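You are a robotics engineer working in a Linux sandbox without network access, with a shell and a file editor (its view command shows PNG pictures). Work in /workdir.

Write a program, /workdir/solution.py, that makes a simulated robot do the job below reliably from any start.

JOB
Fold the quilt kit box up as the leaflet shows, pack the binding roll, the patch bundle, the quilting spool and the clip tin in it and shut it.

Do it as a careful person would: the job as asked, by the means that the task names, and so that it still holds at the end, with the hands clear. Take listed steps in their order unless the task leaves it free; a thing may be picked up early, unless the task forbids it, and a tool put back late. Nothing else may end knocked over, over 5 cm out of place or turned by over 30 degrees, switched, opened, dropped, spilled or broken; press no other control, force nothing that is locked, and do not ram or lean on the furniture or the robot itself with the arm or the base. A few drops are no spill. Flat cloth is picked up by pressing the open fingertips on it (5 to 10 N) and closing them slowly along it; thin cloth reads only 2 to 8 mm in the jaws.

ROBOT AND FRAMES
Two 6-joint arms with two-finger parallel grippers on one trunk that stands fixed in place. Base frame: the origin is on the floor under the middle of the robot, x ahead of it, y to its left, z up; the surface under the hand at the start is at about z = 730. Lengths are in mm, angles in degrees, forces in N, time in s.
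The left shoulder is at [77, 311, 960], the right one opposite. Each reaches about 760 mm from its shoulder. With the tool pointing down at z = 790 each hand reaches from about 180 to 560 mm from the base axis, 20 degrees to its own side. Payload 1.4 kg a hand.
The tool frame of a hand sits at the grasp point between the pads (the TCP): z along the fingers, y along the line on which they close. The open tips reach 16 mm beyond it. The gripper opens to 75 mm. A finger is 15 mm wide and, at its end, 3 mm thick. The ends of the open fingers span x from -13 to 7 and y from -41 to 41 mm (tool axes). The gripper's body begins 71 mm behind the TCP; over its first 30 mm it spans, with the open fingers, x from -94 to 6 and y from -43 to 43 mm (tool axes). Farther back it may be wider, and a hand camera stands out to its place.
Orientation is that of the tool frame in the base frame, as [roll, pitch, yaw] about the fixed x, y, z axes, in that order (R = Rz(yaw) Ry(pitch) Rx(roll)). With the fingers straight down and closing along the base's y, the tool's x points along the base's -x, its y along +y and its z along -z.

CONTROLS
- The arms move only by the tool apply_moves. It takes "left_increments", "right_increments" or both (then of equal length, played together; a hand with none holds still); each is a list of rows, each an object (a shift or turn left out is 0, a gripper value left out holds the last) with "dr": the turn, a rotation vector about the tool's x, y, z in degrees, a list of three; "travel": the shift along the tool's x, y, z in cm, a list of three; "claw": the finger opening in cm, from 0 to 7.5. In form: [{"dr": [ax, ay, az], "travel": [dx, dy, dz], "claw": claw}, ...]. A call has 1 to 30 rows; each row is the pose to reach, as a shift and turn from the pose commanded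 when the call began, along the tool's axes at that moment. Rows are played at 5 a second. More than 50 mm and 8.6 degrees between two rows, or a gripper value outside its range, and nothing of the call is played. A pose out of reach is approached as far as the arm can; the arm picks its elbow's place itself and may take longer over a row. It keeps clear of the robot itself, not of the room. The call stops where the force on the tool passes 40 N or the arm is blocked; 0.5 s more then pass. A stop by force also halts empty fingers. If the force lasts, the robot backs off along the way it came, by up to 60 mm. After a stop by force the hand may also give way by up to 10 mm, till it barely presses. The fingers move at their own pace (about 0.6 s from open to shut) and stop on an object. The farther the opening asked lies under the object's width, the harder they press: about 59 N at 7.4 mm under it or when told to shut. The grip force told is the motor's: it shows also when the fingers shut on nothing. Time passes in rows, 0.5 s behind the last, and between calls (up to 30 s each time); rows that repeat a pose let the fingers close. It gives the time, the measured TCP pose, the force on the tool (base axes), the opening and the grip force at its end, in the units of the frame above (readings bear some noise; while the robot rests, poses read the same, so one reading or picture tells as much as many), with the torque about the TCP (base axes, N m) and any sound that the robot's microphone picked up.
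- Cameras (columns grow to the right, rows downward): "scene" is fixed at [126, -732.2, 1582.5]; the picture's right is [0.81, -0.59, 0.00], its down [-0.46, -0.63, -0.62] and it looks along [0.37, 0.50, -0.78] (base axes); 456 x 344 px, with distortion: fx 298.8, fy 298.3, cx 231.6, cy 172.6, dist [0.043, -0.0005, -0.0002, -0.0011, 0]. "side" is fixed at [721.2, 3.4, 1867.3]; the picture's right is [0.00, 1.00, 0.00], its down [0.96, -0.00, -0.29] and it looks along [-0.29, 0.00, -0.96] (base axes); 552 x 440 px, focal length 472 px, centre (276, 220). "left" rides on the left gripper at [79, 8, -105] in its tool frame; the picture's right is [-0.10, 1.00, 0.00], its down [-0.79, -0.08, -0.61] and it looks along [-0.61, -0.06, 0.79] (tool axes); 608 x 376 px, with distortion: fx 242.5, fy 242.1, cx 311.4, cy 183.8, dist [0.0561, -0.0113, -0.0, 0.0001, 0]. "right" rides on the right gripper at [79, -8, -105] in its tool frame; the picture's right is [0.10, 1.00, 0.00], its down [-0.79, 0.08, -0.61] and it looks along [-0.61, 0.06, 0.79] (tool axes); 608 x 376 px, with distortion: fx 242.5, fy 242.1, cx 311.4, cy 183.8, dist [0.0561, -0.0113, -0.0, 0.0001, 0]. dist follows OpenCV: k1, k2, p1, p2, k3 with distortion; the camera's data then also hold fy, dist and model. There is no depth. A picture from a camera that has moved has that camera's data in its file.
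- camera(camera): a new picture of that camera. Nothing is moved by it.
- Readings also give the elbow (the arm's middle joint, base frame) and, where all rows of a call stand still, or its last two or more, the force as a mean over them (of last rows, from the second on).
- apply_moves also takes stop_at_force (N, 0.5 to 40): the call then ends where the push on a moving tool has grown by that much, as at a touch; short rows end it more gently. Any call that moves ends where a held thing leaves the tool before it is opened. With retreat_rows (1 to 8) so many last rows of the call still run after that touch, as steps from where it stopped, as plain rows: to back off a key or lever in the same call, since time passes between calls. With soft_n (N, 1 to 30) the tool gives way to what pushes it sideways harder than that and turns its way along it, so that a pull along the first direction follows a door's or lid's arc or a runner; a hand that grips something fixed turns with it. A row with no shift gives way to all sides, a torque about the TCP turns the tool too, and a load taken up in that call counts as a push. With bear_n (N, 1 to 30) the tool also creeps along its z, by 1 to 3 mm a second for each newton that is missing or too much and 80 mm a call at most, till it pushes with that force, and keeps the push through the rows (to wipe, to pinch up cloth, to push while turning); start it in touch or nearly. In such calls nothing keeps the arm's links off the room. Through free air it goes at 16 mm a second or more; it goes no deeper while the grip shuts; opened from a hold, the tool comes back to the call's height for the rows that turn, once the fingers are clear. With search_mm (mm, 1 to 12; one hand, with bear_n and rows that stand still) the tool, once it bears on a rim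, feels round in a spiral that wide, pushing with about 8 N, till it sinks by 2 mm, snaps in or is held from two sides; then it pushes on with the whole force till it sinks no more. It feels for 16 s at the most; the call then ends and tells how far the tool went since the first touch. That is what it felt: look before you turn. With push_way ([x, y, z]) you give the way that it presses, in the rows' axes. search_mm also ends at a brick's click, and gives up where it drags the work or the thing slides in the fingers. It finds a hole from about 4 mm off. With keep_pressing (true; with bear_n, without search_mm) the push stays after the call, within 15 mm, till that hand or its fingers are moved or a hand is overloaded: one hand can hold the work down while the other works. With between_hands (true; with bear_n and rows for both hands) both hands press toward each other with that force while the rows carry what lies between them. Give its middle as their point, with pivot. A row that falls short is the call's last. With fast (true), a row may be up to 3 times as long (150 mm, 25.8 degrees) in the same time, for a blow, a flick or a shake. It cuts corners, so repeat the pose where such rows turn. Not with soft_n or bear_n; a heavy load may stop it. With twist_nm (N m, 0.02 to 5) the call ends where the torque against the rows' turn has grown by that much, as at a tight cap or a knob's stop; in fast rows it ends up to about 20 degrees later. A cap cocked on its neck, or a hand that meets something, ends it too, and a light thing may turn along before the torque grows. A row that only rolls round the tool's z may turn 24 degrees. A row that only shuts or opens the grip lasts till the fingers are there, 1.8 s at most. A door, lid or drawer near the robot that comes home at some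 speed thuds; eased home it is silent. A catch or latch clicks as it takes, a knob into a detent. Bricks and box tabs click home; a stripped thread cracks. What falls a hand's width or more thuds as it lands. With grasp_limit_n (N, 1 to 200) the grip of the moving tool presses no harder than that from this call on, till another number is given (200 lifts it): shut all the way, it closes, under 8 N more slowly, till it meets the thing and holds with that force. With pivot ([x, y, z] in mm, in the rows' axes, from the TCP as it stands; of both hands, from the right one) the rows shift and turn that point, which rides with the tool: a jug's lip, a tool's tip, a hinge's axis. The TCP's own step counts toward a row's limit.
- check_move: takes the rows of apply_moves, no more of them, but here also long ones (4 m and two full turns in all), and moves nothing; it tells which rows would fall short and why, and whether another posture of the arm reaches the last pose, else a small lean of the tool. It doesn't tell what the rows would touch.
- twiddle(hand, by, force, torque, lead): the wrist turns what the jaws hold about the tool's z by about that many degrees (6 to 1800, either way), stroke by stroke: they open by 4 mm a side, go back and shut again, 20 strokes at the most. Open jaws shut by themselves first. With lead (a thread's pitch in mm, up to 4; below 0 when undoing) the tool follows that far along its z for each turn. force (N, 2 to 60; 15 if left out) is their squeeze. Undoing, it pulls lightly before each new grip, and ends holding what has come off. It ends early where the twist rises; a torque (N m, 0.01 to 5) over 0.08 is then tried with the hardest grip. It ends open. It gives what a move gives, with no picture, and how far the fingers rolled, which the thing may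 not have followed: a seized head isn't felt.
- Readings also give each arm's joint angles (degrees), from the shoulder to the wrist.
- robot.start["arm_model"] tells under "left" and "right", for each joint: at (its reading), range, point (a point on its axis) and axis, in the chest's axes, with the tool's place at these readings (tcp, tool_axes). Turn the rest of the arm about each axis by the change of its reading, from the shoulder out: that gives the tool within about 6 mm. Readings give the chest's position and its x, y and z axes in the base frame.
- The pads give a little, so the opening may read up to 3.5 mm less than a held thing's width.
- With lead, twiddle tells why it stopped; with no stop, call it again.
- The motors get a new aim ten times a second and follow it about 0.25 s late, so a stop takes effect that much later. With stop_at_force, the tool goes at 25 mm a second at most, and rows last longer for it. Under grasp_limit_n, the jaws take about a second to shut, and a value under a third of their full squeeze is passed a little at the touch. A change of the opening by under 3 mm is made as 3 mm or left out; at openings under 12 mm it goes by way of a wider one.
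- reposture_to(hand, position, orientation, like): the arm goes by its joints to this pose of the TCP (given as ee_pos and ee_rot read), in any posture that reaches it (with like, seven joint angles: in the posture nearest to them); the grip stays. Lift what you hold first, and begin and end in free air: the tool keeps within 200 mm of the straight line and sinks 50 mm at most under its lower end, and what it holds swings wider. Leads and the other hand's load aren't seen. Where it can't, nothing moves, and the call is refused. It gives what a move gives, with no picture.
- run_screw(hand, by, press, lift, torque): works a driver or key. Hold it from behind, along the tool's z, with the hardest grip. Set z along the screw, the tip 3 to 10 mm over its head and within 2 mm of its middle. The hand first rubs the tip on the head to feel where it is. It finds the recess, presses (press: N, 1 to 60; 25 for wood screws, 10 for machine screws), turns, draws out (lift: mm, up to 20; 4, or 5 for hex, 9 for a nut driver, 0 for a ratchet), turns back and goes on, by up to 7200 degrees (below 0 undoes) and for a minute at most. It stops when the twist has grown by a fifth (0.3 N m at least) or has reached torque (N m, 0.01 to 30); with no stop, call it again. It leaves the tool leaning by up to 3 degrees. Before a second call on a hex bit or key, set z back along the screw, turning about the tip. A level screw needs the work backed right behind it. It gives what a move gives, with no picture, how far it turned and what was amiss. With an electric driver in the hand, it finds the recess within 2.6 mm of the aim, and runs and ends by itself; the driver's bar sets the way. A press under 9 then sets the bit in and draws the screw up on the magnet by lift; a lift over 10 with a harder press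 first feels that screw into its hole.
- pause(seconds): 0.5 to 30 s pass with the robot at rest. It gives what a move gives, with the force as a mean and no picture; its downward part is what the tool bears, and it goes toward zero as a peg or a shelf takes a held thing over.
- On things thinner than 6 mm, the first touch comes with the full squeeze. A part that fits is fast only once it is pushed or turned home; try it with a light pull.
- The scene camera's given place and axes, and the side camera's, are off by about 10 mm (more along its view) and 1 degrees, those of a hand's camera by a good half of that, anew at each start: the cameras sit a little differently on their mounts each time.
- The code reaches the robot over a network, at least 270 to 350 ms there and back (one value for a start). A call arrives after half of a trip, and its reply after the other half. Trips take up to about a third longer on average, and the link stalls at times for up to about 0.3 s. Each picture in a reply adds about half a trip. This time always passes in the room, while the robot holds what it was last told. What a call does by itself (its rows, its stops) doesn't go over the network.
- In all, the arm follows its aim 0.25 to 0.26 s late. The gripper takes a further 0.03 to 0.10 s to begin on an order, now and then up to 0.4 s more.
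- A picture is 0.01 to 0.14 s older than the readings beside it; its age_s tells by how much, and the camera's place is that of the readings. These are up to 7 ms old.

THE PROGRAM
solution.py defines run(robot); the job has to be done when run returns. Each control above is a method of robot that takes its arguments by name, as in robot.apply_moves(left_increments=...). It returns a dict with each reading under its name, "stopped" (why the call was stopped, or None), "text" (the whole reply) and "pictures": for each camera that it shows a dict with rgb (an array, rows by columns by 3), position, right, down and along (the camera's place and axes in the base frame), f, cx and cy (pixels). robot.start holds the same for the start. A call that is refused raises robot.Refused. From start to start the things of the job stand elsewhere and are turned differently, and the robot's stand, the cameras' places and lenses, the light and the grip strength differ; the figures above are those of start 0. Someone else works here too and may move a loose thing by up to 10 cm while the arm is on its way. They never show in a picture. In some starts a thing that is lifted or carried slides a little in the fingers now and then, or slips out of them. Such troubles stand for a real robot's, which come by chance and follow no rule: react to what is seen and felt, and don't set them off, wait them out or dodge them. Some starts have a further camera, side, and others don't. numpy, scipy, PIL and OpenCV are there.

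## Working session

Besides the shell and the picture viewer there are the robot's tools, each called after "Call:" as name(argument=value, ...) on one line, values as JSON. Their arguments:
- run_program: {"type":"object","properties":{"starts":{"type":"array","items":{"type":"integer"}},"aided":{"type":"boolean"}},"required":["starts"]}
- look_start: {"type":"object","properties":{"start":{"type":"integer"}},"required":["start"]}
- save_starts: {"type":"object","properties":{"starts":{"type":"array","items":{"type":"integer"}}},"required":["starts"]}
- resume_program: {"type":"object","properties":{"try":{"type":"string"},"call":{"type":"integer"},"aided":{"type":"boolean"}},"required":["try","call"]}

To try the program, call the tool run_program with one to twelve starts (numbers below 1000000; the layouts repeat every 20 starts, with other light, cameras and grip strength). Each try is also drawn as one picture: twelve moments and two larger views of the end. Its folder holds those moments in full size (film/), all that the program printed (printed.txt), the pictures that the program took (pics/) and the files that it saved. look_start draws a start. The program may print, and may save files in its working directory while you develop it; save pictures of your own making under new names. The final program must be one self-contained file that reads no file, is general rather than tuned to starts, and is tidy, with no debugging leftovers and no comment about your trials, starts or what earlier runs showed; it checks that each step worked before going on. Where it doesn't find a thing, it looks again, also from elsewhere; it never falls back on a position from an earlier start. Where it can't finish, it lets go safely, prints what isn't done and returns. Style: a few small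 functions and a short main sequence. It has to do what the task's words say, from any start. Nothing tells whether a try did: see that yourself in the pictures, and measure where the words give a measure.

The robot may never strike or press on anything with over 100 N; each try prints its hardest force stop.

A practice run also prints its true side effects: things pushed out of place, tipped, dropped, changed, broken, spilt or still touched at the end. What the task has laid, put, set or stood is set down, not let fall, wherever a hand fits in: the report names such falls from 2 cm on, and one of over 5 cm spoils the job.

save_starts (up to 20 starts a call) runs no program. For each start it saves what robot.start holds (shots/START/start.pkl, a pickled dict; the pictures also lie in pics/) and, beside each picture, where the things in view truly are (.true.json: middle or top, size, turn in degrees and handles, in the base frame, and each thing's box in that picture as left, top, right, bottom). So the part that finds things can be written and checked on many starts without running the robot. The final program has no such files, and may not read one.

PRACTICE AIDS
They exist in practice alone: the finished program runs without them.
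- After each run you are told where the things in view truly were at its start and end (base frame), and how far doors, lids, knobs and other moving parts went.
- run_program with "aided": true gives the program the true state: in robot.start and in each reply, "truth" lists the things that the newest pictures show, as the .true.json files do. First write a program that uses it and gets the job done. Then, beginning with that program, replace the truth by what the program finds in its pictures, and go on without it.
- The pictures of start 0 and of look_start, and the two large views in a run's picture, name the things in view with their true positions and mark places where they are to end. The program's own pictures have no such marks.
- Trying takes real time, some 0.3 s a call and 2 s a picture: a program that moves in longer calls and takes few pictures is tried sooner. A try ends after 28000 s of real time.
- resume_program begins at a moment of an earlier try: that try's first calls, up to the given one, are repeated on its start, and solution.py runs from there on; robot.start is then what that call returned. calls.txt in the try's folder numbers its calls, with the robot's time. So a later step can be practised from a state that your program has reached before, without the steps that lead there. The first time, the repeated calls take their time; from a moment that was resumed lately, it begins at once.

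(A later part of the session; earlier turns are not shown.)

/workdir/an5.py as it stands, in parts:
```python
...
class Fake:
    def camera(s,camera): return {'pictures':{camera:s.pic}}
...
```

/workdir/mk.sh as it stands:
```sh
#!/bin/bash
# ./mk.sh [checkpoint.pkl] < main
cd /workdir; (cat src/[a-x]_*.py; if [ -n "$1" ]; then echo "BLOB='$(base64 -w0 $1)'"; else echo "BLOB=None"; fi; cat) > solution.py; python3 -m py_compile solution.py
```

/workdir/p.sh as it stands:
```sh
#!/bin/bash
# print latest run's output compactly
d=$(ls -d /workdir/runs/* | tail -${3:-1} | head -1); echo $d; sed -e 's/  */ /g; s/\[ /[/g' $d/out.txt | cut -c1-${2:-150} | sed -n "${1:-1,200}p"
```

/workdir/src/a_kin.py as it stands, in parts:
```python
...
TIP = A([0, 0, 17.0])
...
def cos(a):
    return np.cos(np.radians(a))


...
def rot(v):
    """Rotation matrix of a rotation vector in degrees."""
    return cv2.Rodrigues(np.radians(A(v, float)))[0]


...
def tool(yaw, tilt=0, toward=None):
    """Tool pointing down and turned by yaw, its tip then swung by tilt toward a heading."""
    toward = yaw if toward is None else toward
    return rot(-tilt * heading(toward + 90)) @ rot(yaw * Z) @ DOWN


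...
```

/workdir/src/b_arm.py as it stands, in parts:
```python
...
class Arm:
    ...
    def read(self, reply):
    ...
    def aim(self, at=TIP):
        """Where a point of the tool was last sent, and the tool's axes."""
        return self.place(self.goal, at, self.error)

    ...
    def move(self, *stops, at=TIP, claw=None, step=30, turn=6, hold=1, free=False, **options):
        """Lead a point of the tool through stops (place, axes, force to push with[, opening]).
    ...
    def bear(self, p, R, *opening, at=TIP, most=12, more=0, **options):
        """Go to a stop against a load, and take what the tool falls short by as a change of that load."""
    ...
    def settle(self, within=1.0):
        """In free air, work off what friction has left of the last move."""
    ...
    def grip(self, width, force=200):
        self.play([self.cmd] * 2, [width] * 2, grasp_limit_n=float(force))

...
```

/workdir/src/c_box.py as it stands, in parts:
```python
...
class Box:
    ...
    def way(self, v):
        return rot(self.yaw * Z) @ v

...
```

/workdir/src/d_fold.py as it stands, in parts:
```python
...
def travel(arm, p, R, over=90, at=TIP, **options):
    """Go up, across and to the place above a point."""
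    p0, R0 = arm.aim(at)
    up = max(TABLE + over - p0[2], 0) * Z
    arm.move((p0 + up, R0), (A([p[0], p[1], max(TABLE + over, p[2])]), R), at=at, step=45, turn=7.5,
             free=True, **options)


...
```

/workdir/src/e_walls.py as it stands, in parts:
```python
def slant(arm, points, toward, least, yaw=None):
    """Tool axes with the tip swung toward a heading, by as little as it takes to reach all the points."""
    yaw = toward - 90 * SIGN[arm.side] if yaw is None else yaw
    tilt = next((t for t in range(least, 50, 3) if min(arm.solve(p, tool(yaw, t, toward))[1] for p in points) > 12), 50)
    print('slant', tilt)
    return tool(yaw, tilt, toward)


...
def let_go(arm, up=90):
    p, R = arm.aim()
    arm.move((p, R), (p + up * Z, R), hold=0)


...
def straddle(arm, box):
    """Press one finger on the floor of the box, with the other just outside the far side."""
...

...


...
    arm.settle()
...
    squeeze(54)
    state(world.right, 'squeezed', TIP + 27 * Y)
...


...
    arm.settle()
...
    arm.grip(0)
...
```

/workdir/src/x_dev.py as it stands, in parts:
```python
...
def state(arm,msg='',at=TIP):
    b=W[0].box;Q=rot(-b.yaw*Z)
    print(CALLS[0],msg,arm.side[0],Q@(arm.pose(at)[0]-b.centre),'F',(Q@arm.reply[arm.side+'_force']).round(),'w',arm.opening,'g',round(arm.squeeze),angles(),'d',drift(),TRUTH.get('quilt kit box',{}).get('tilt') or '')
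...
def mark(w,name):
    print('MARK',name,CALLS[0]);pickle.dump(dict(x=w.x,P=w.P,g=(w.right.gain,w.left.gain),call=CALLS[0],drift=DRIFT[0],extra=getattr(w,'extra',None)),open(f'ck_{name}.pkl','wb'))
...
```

```bash
cd /workdir && ./p.sh 1,90 190 | sed 's/ d \[-[45].* 0.[0-9] .*//; s/w 0.0 g [0-9]* //'
```

```text
/workdir/runs/045_start16
slant 35
158 hold l [0.1 40.4 5.1] F [-2. 4. 20.] inner=24 side-=74 side+=78
slant 15
161 back ear+ r [87.4 -123.5 13.6] F [9. -2. -4.] side+=85 back ear+=28
162 back ear+ r [57.1 -103.1 20.7] F [7. -4. -4.] side+=81 back ear+=73
163 back ear+ r [56.4 -67.7 17.1] F [1. -1. 2.] back ear+=118
164 back ear+ r [61.9 -57.9 14.6] F [-7. 1. 2.] side+=79 back ear+=132
165 up r [60.7 -95.2 85.7] F [-0. 1. -3.] side+=74 back ear+=67
slant 15
168 back ear- r [-89.2 -127. 15. ] F [-5. 1. 2.] side-=80 back ear-=22
169 back ear- r [-64. -105.3 23. ] F [-3. -1. -2.] back ear-=64
170 back ear- r [-61.2 -69.8 18. ] F [2. -3. 1.] side-=73 back ear-=124
171 back ear- r [-69. -58.4 12.8] F [5. -3. -3.] back ear-=148
172 up r [-55.9 -94.5 84.7] F [1. 0. -2.] back ear-=75
176 look r 55 0 [383.9 -217.1 0.6] moved [0.4 -2.8 0.2] d [-5.6 2.5 -0.4] back ear-=62(75) side+=78(74) back ear+=63(67)
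179 straddle r [45. -45.2 4.6] F [-0. 1. 21.] w 74.5 g 0 d [-6.6 2.5 -0.4] 
slant 23
185 front ear+ l [84.9 133.5 8.2] F [11. -7. -4.] side+=77 front ear+=26 d [-6.6 2.5 -0.4] 
186 front ear+ l [56.2 105.6 16. ] F [1. 1. -4.] front ear+=66 d [-6.6 2.5 -0.4] 
187 front ear+ l [61.2 66.2 25.7] F [-9. 10. 3.] side+=67 front ear+=114 d [-6.6 2.5 -0.4] 
188 front ear+ l [68.3 56.4 22.7] F [-11. 11. 2.] front ear+=131 d [-6.6 2.5 -0.4] 
189 up l [60.4 95.5 84.1] F [-2. 2. -3.] front ear+=66 d [-6.6 2.5 -0.4] 
slant 20
194 front ear- l [-89.2 125.5 17.1] F [-6. 6. 2.] side-=77 front ear-=26 d [-6.6 2.5 -0.4] 
195 front ear- l [-62.6 103.3 25.9] F [-7. 7. 2.] front ear-=65 d [-6.6 2.5 -0.4] 
196 front ear- l [-60. 66.8 22.8] F [-6. 9. 2.] side-=73 front ear-=117 d [-6.6 2.5 -0.4] 
197 front ear- l [-64.5 57.1 19.4] F [-5. 8. 3.] front ear-=132 d [-6.6 2.5 -0.4] 
198 up l [-55.2 92.3 86.1] F [-0. -1. -3.] side-=71 front ear-=67 d [-6.6 2.5 -0.4] 
MARK ears 198
slant 35
203 start l [-21. 192.9 6.3] F [-7. 3. 3.] d [-6.6 2.5 -0.4] 
 want [-22. 170. 16.] push [-0.3 -1. 0.9] 205 l [-19.8 180.5 6.4] F [0. 2. -5.] d [-6.6 2.5 -0.4] 
 want [-22. 170. 16.] push [-0.5 -2.3 1. ] 206 l [-19.8 178.9 10.1] F [1. 3. -4.] inner=27 d [-6.6 2.5 -0.4] 
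 want [-22. 164. 27.] push [-0.6 -3.3 0.9] 207 l [-19.7 169.7 24. ] F [-1. 4. -4.] front=2 top=6 inner=40 d [-6.6 2.5 -0.4] 
 want [-22. 150. 43.] push [-0.5 -3.8 0.5] 208 l [-19.9 152.5 43.1] F [0. 4. -4.] front=11 top=10 inner=50 d [-6.6 2.5 -0.4] 
 want [-21. 132. 60.] push [-0.5 -4.1 0.5] 209 l [-19.9 134.4 59.2] F [0. 4. -4.] front=25 top=13 inner=56 d [-6.6 2.5 -0.4] 
 want [-21. 110. 73.] push [-0.4 -3.6 -0.7] 210 l [-18.7 101. 85.9] F [-6. 9. 2.] front=53 top=11 inner=50 side-=68 front ear-=72 front ear+=71 d [-6.6 2.5 -0.4] 
 want [-21. 110. 73.] push [-0.2 -3. -1.9] 211 l [-18.6 100.7 86.1] F [-5. 7. 3.] d [-6.6 2.5 -0.4] 
 want [-21. 110. 73.] push [-0.2 -2.1 -2.7] 212 l [-18.3 100.9 84. ] F [-7. 7. 5.] front=51 inner=54 d [-6.6 2.5 -0.4] 
 want [-21. 82. 79.] push [-0.3 -2.7 -2.9] 213 l [-18.6 85.1 78.9] F [-7. 9. 3.] front=55 top=13 inner=68 d [-6.6 2.5 -0.4] 
214 squeezed r [46. -44.9 4.9] F [5. 0. 17.] w 53.4 g 0 side+=89 front ear+=87 d [-6.6 2.5 -0.3] 
 want [-21. 58. 70.] push [-0.4 -2.6 -3.1] 215 l [-18.6 56. 72.9] F [-6. 8. 3.] front=76 inner=73 front ear-=93 front ear+=89 d [-6.6 2.5 -0.3] 
 want [-21. 54. 62.] push [-0.4 -2. -3.7] 216 l [-18.7 47.1 70.2] F [-3. 5. 4.] front=84 top=11 front ear-=104 d [-6.6 2.5 -0.3] 
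 want [-21. 54. 62.] push [-0.5 -1.1 -4.1] 217 l [-18.4 46.2 70. ] F [-4. 7. 6.] d [-6.6 2.5 -0.3] 
 want [-21. 54. 62.] push [-0.6 -0.2 -4.5] 218 l [-18.2 46.1 69.9] F [-5. 5. 8.] d [-6.6 2.5 -0.3] 
 want [-21. 53. 52.] push [-0.6 0.8 -5.5] 219 l [-17.7 40.9 67.3] F [-4. 3. 8.] front=89 side-=70 front ear-=113 d [-6.6 2.5 -0.3] 
 want [-21. 53. 52.] push [-0.8 2.1 -6.3] 220 l [-16.4 40.5 66.9] F [-3. 3. 9.] front ear-=115 d [-6.6 2.5 -0.3] 
 want [-21. 53. 52.] push [-1.1 3.4 -6.9] 221 l [-15.9 40.5 66.6] F [-4. 2. 10.] d [-6.6 2.5 -0.3] 
 want [-21. 53. 46.] push [-1.2 4.3 -8.5] 222 l [-15.7 39.7 66.3] F [-1. -1. 13.] front ear+=90 d [-6.6 2.5 -0.3] 
 want [-21. 53. 46.] push [-1.2 5.2 -10.1] 223 l [-16.3 39.8 65.7] F [-1. -1. 15.] side-=72 front ear-=117 d [-6.6 2.5 -0.3] 
 want [-21. 53. 46.] push [-1.3 6.2 -11.5] 224 l [-16.3 39.6 65. ] F [1. -3. 16.] d [-6.6 2.5 -0.3] 
MARK rolled 224
```

```bash
cd /workdir
python3 - <<'EOF'
s=open('src/e_walls.py').read()
i=s.index('def follow')
s=s[:i]+'''def lead(arm, box, x, R, path, at):
    """Push along a path across the front wall: rows of y, z, the change of the load, and the opening."""
    for y, z, more_y, more_z, opening in path:
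        arm.bear(box(x, y, z), R, opening, at=at, more=box.way([0, more_y, more_z]), most=16, hold=0, step=12)
        print('  want', (y, z), 'push', arm.push, end=' ')
        state(arm, '', at(arm.opening))


def roll_front(world, squeeze):
    """Push the front wall up and the inner wall over it, with both sides held upright."""
    arm, box, x = world.left, world.box, -55
    R, at = slant(arm, [box(x, 110, 70)], -80, 35), lambda opening: TIP - 2 * Y
    edge = 141 + 47 * cos(box.angle['inner'])
    travel(arm, box(x, edge + 8, 8), R, claw=0, grasp_limit_n=60)
    arm.move((box(x, edge + 8, 8), R), at=at, step=20, free=True)
    arm.settle()
    state(arm, 'start', at(0))
    lead(arm, box, x, R, [(edge - 9, 8, -1, 0.5, 0), (166, 17, -1.5, 0.5, 0), (160, 27, -0.5, 0, 0), (149, 42, 0, -0.5, 0),
                          (131, 58, 0, -0.5, 0), (110, 70, 1, -1.2, 0)], at)
    R, at = rot(box.way(-35 * Y)) @ rot(box.way(-25 * X)) @ tool(box.yaw - 90), lambda opening: TIP + opening / 2 * Y
    lead(arm, box, x, R, [(104, 72, 0, 0, 0), (100, 73, 0, 0, 75), (84, 76, 0.3, -1.3, 75)], at)
    squeeze(54)
    state(world.right, 'squeezed', TIP + 27 * Y)
    lead(arm, box, x, R, [(62, 71, 0, -1.5, 75), (60, 70, 0, 0, 48), (52, 62, 1, -2, 48), (51, 52, 1, -2, 48), (53, 44, 1, -1, 48)], at)


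def lock_front(world):
    """Pinch the inner wall against the front wall till its tabs are in their slots."""
    arm, box, x = world.right, world.box, 55
    R, at = tool(box.yaw), lambda opening: TIP - opening / 2 * Y
    arm.move((*arm.aim(TIP + 27 * Y), 0, 70), at=lambda opening: TIP + opening / 2 * Y)
    let_go(arm, 80)
    travel(arm, box(x, 55, 85), R, at=at(48), claw=48, grasp_limit_n=200)
    arm.move((box(x, 55, 60), R), at=at, free=True)
    arm.settle()
    state(arm, 'over', at(48))
    lead(arm, box, x, R, [(55, 44, 0, -4, 44), (59, 35, 0, -3, 32), (65, 28, 0, 0, 22), (71, 24, 0, 2, 15)], at)
    arm.grip(0)
    state(arm, 'shut')
'''
open('src/e_walls.py','w').write(s)
EOF
./mk.sh runs/045_start16/ck_ears.pkl <<'EOF'
def main(w):
    R,L=w.right,w.left
    sq=straddle(R,w.box)
    roll_front(w,sq);mark(w,'rolled')
    w.robot.camera(camera='scene');w.robot.camera(camera='left')
    lock_front(w);w.robot.camera(camera='scene')
    R.grip(30);let_go(R);L.grip(70);let_go(L);state(R,'end');mark(w,'locked')
EOF
```

```text
(no output)
```

Call:
resume_program(try="045_start16", call=198, aided=true)

```text
start 16: the program ran to its end; ended at 450 s after 46 calls; force stops 0; side effects: none; picture: runs/046_start16/film.png
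truly, at the start (base frame, mm): quilt kit box middle [431.0, -170.0, 731.0], turned 176.0 degrees; binding roll middle [299.0, 189.0, 753.0], turned -90.0 degrees; quilt kit box inside top [431.0, -172.0, 733.0], turned 176.0 degrees; patch bundle middle [423.0, 125.0, 749.0], turned -86.0 degrees; quilting spool middle [326.0, 117.0, 755.0], turned -90.0 degrees; clip tin middle [401.0, 195.0, 747.0], turned -93.0 degrees; quilt kit box right front ear middle [321.0, -52.0, 731.0], turned to -0.0 degrees (shut 90.0, open 0.0); quilt kit box right side middle [313.0, -161.0, 731.0], turned to 0.0 degrees (shut 90.0, open 0.0); parts board middle [361.0, 157.0, 734.0], turned -90.0 degrees; quilt kit box front wall middle [439.0, -61.0, 731.0], turned to -0.0 degrees (shut 90.0, open 0.0); quilt kit box right back ear middle [305.0, -270.0, 731.0], turned to 0.0 degrees (shut 90.0, open 0.0); quilt kit box wall top middle [441.0, -33.0, 731.0], turned to -0.0 degrees (shut 90.0, open 0.0); quilt kit box inner wall middle [444.0, -5.0, 731.0], turned to -0.0 degrees (shut 90.0, open 0.0); quilt kit box back wall middle [423.0, -279.0, 731.0], turned to -0.0 degrees (shut 90.0, open 0.0); quilt kit box right lid wing middle [307.0, -378.0, 731.0], turned to 0.0 degrees (shut 90.0, open 0.0); quilt kit box left front ear middle [558.0, -69.0, 731.0], turned to -0.0 degrees (shut 90.0, open 0.0)
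truly, at the end (base frame, mm): quilt kit box middle [377.0, -218.0, 731.0], turned -177.0 degrees; binding roll middle [299.0, 189.0, 753.0], turned -90.0 degrees; quilt kit box inside top [377.0, -219.0, 733.0], turned -177.0 degrees; patch bundle middle [423.0, 125.0, 749.0], turned -86.0 degrees; quilting spool middle [326.0, 117.0, 755.0], turned -90.0 degrees; clip tin middle [401.0, 195.0, 747.0], turned -93.0 degrees; quilt kit box right front ear middle [291.0, -149.0, 768.0], turned to 104.3 degrees (shut 90.0, open 0.0); quilt kit box left front ear middle [442.0, -126.0, 762.0], turned to 77.2 degrees (shut 90.0, open 0.0); quilt kit box inner wall middle [371.0, -121.0, 788.0], turned to 74.8 degrees (shut 90.0, open 0.0); quilt kit box wall top middle [370.0, -100.0, 773.0], turned to 26.7 degrees (shut 90.0, open 0.0); quilt kit box front wall middle [371.0, -117.0, 751.0], turned to 49.7 degrees (shut 90.0, open 0.0); quilt kit box left side middle [475.0, -212.0, 756.0], turned to 77.9 degrees (shut 90.0, open 0.0); quilt kit box right side middle [271.0, -224.0, 753.0], turned to 59.0 degrees (shut 90.0, open 0.0); quilt kit box right back ear middle [299.0, -310.0, 767.0], turned to 74.9 degrees (shut 90.0, open 0.0); quilt kit box left back ear middle [456.0, -305.0, 761.0], turned to 67.0 degrees (shut 90.0, open 0.0); quilt kit box back wall middle [383.0, -327.0, 732.0], turned to 0.0 degrees (shut 90.0, open 0.0)
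truly, parts that move: quilt kit box right front ear turns from 90 (shut) to 0 (open) degrees: -0 at the start, -1.1 to 172 on the way, 104.3 at the end; quilt kit box right side turns from 90 (shut) to 0 (open) degrees: 0 at the start, 0 to 79.5 on the way, 59 at the end; quilt kit box front wall turns from 90 (shut) to 0 (open) degrees: -0 at the start, -0 to 96.1 on the way, 49.7 at the end; quilt kit box right back ear turns from 90 (shut) to 0 (open) degrees: 0 at the start, -1.1 to 147.9 on the way, 74.9 at the end; quilt kit box wall top turns from 90 (shut) to 0 (open) degrees: -0 at the start, -0.2 to 54.4 on the way, 26.7 at the end; quilt kit box inner wall turns from 90 (shut) to 0 (open) degrees: -0 at the start, -0 to 127.3 on the way, 74.8 at the end; quilt kit box back wall turns from 90 (shut) to 0 (open) degrees: -0 at the start, -0 to -0 on the way, 0 at the end; quilt kit box right lid wing turns from 90 (shut) to 0 (open) degrees: 0 at the start, 0 to 0.1 on the way, 0.1 at the end
```

```bash
cd /workdir && ./p.sh 1,90 190 | sed 's/ d \[-[4-7].* 2.[0-9] .*//; s/w 0.0 g [0-9]* //'
```

```text
/workdir/runs/046_start16
204 straddle r [43.5 -45.7 4.5] F [0. -0. 22.] w 74.5 g 0 inner=24 side-=71 front ear-=67 back ear-=75 side+=69 front ear+=66 back ear+=67 d [-9.6 2.5 -0.4] 
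slant 35
209 start l [-56.5 192.3 7.5] F [-2. -0. -4.] d [-9.6 2.5 -0.4] 
 want (np.float64(174.50756330218408), 8) push [0.1 -3.4 -1.3] 210 l [-55.1 182. 8.4] F [-5. 8. 5.] d [-9.6 2.5 -0.4] 
 want (166, 17) push [0.1 -7.8 -1.8] 211 l [-56.2 180.4 10.7] F [-0. 11. -2.] inner=29 d [-9.6 2.5 -0.3] 
 want (160, 27) push [0.1 -6.6 -1.2] 212 l [-54.5 152.6 30. ] F [0. 5. -2.] front=6 top=10 inner=49 d [-9.6 1.5 -0.3] 
 want (149, 42) push [-0.2 -5.5 -0.1] 213 l [-54.4 148.6 37.4] F [0. 6. -6.] front=12 d [-9.6 1.5 -0.3] 
 want (131, 58) push [-0.4 -5. 0. ] 214 l [-54.2 130.2 56.5] F [-1. 4. -4.] front=31 top=12 inner=52 d [-9.6 1.5 -0.3] 
 want (110, 70) push [-0.4 -4. -1.5] 215 l [-54.9 108.9 72.1] F [-6. 9. 3.] front=53 top=10 inner=46 side-=68 front ear-=72 front ear+=72 d [-9.6 1.5 -0.3] 
 want (104, 72) push [-0.3 -3.2 -1.6] 216 l [-55.9 95.3 76.9] F [-0. 1. 5.] front=73 top=7 inner=37 front ear-=82 front ear+=82 d [-10.6 1.5 -0.3] 
 want (100, 73) push [-1.9 -2.3 -4. ] 217 l [-40.5 85.4 104.3] F [3. 3. 10.] w 74.5 g 0 front=88 top=1 inner=25 front ear-=89 front ear+=89 d [-10.6 1.5 0.2] 
 want (84, 76) push [-2.8 -2.2 -7.9] 218 l [-40.5 76.8 104.3] F [1. 11. 13.] w 74.1 g 0 front=96 front ear-=110 front ear+=106 d [-10.6 1.5 0.2] 
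219 squeezed r [46.4 -46.6 4.4] F [5. 0. 16.] w 53.8 g 2 front=92 front ear-=99 side+=83 d [-10.6 1.5 0.2] 
! 220 left ["left hand out of reach, approached as far as the arm can: row 1 (row 1: the arm would meet the robot's body; short by 24.0 mm and 4.0 degrees)"]
 want (62, 71) push [3.2 -6.1 -7. ] 221 l [-39.8 82.9 103.9] F [-1. 1. 3.] w 74.9 g 0 front ear-=95 front ear+=90 d [-10.6 1.5 0.2] 
 want (60, 70) push [1.9 -4.5 -6.2] 222 l [-51.6 51.2 74.6] F [-5. 11. 8.] w 48.4 g 0 top=13 inner=54 side-=70 front ear-=163 front ear+=94 d [-9.6 1.5 -0.3] 
 want (52, 62) push [1.1 -2.3 -7.6] 223 l [-54. 45.6 63.7] F [-3. 8. 8.] w 48.4 g 1 top=20 inner=72 side-=65 front ear-=172 front ear+=95 d [-9.6 1.5 -0.3] 
 want (51, 52) push [-0.1 0.1 -8. ] 224 l [-53.9 48. 47.7] F [-1. 6. 9.] w 48.8 g 1 inner=109 side-=48 front ear+=91 d [-9.6 1.5 -0.3] 
 want (53, 44) push [-1.1 2.1 -8.1] 225 l [-52.9 48.6 44.6] F [0. -3. 10.] w 48.8 g 1 inner=116 side-=44 front ear-=170 d [-9.6 1.5 -0.3] 
MARK rolled 225
234 over r [55.4 55.3 61. ] F [-3. -2. 1.] w 48.4 g 0 front=90 top=18 inner=122 side-=40 front ear-=172 side+=86 front ear+=90 d [-9.6 1.5 -0.3] 
 want (55, 44) push [0.1 0.2 -2.4] 235 r [52. 52.9 37.6] F [1. 0. 3.] w 45.2 g 0 d [-9.6 1.5 -0.3] 
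 want (59, 35) push [0. 0.4 -4.5] 236 r [54.8 57.2 31.7] F [-1. 0. 5.] w 32.4 g 0 d [-9.6 1.5 -0.3] 
 want (65, 28) push [0.1 0.8 -5.1] 237 r [54.4 62.2 29.9] F [-2. -1. 7.] w 23.0 g 10 inner=127 d [-9.6 2.5 0.2] 
 want (71, 24) push [0.4 1.1 -4.7] 238 r [53.6 69. 29.7] F [-7. -5. 8.] w 16.4 g 14 top=32 d [-9.6 2.5 -0.3] 
239 shut r [53.7 80.7 28.5] F [-7. -3. 6.] w 8.2 g 40 top=54 inner=125 side+=87 d [-9.6 1.5 -0.3] 
244 end r [61. 79. 112.] F [-1. -0. -2.] w 30.0 g 0 front=50 top=27 inner=75 side-=59 front ear-=106 side+=78 front ear+=77 d [-14.6 2.5 2.5] 
MARK locked 244
```

```bash
cd /workdir && ls && wc -l src/*.py && cat mk.sh p.sh m1.txt
```

```text
__pycache__
an1.py
an2.py
an3.py
an4.py
an5.py
an6.py
avg.png
bodyfit.py
cal.pkl
e.py
kin.py
lay.py
lib0.py
lib1.py
m.png
m1.txt
m2.png
main.txt
mk.sh
mont.py
p.sh
pics
rect.py
runs
shots
solution.py
src
start0
top.py
truthlib.py
vis0.py
  101 src/a_kin.py
  165 src/b_arm.py
   75 src/c_box.py
  104 src/c_eye.py
   82 src/c_world.py
  158 src/d_fold.py
   97 src/e_walls.py
   63 src/x_dev.py
  845 total
#!/bin/bash
# ./mk.sh [checkpoint.pkl] < main
cd /workdir; (cat src/[a-x]_*.py; if [ -n "$1" ]; then echo "BLOB='$(base64 -w0 $1)'"; else echo "BLOB=None"; fi; cat) > solution.py; python3 -m py_compile solution.py
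#!/bin/bash
# print latest run's output compactly
d=$(ls -d /workdir/runs/* | tail -${3:-1} | head -1); echo $d; sed -e 's/  */ /g; s/\[ /[/g' $d/out.txt | cut -c1-${2:-150} | sed -n "${1:-1,200}p"
def main(w):
    R,L=w.right,w.left
    park(L)
    survey(w,R,[((-90,0,200),tool(0)),((-70,-30,120),tool(75)),((-30,60,110),tool(-70,25,10)),((-50,-70,110),tool(10,30,80)),((-30,10,110),tool(-30,25,-60))],True);zero()
    b=w.box;goal=Box([np.clip(b.centre[0],360,385)-10,np.clip(b.centre[1],-260,-220)],0)
    mark(w,'survey')
    raise_flap(w,R,'side-',-20,1,goal);mark(w,'near')
    raise_flap(w,R,'side+',20,-1);mark(w,'far')
    lift_flap(w,R,'inner',-25,1,22);mark(w,'inner')
    travel(R,w.box(-20,-200,130),tool(0))
    survey(w,L,[((-90,190,170),tool(-30,10,-60)),((-30,170,120),tool(30,30,-70)),((-20,190,120),tool(-80,25,-50)),((-60,120,120),tool(0,35,-90))]);mark(w,'left')
    b=w.box;p=b(0,40,3);hold(L,p,slant(L,[p],-70,35))
    fold_ear(w,R,'back ear+',150,90,15,-70)
    fold_ear(w,R,'back ear-',150,90,15,-60)
    let_go(L);L.move((b(0,160,120),L.aim()[1]));mark(w,'back')
```

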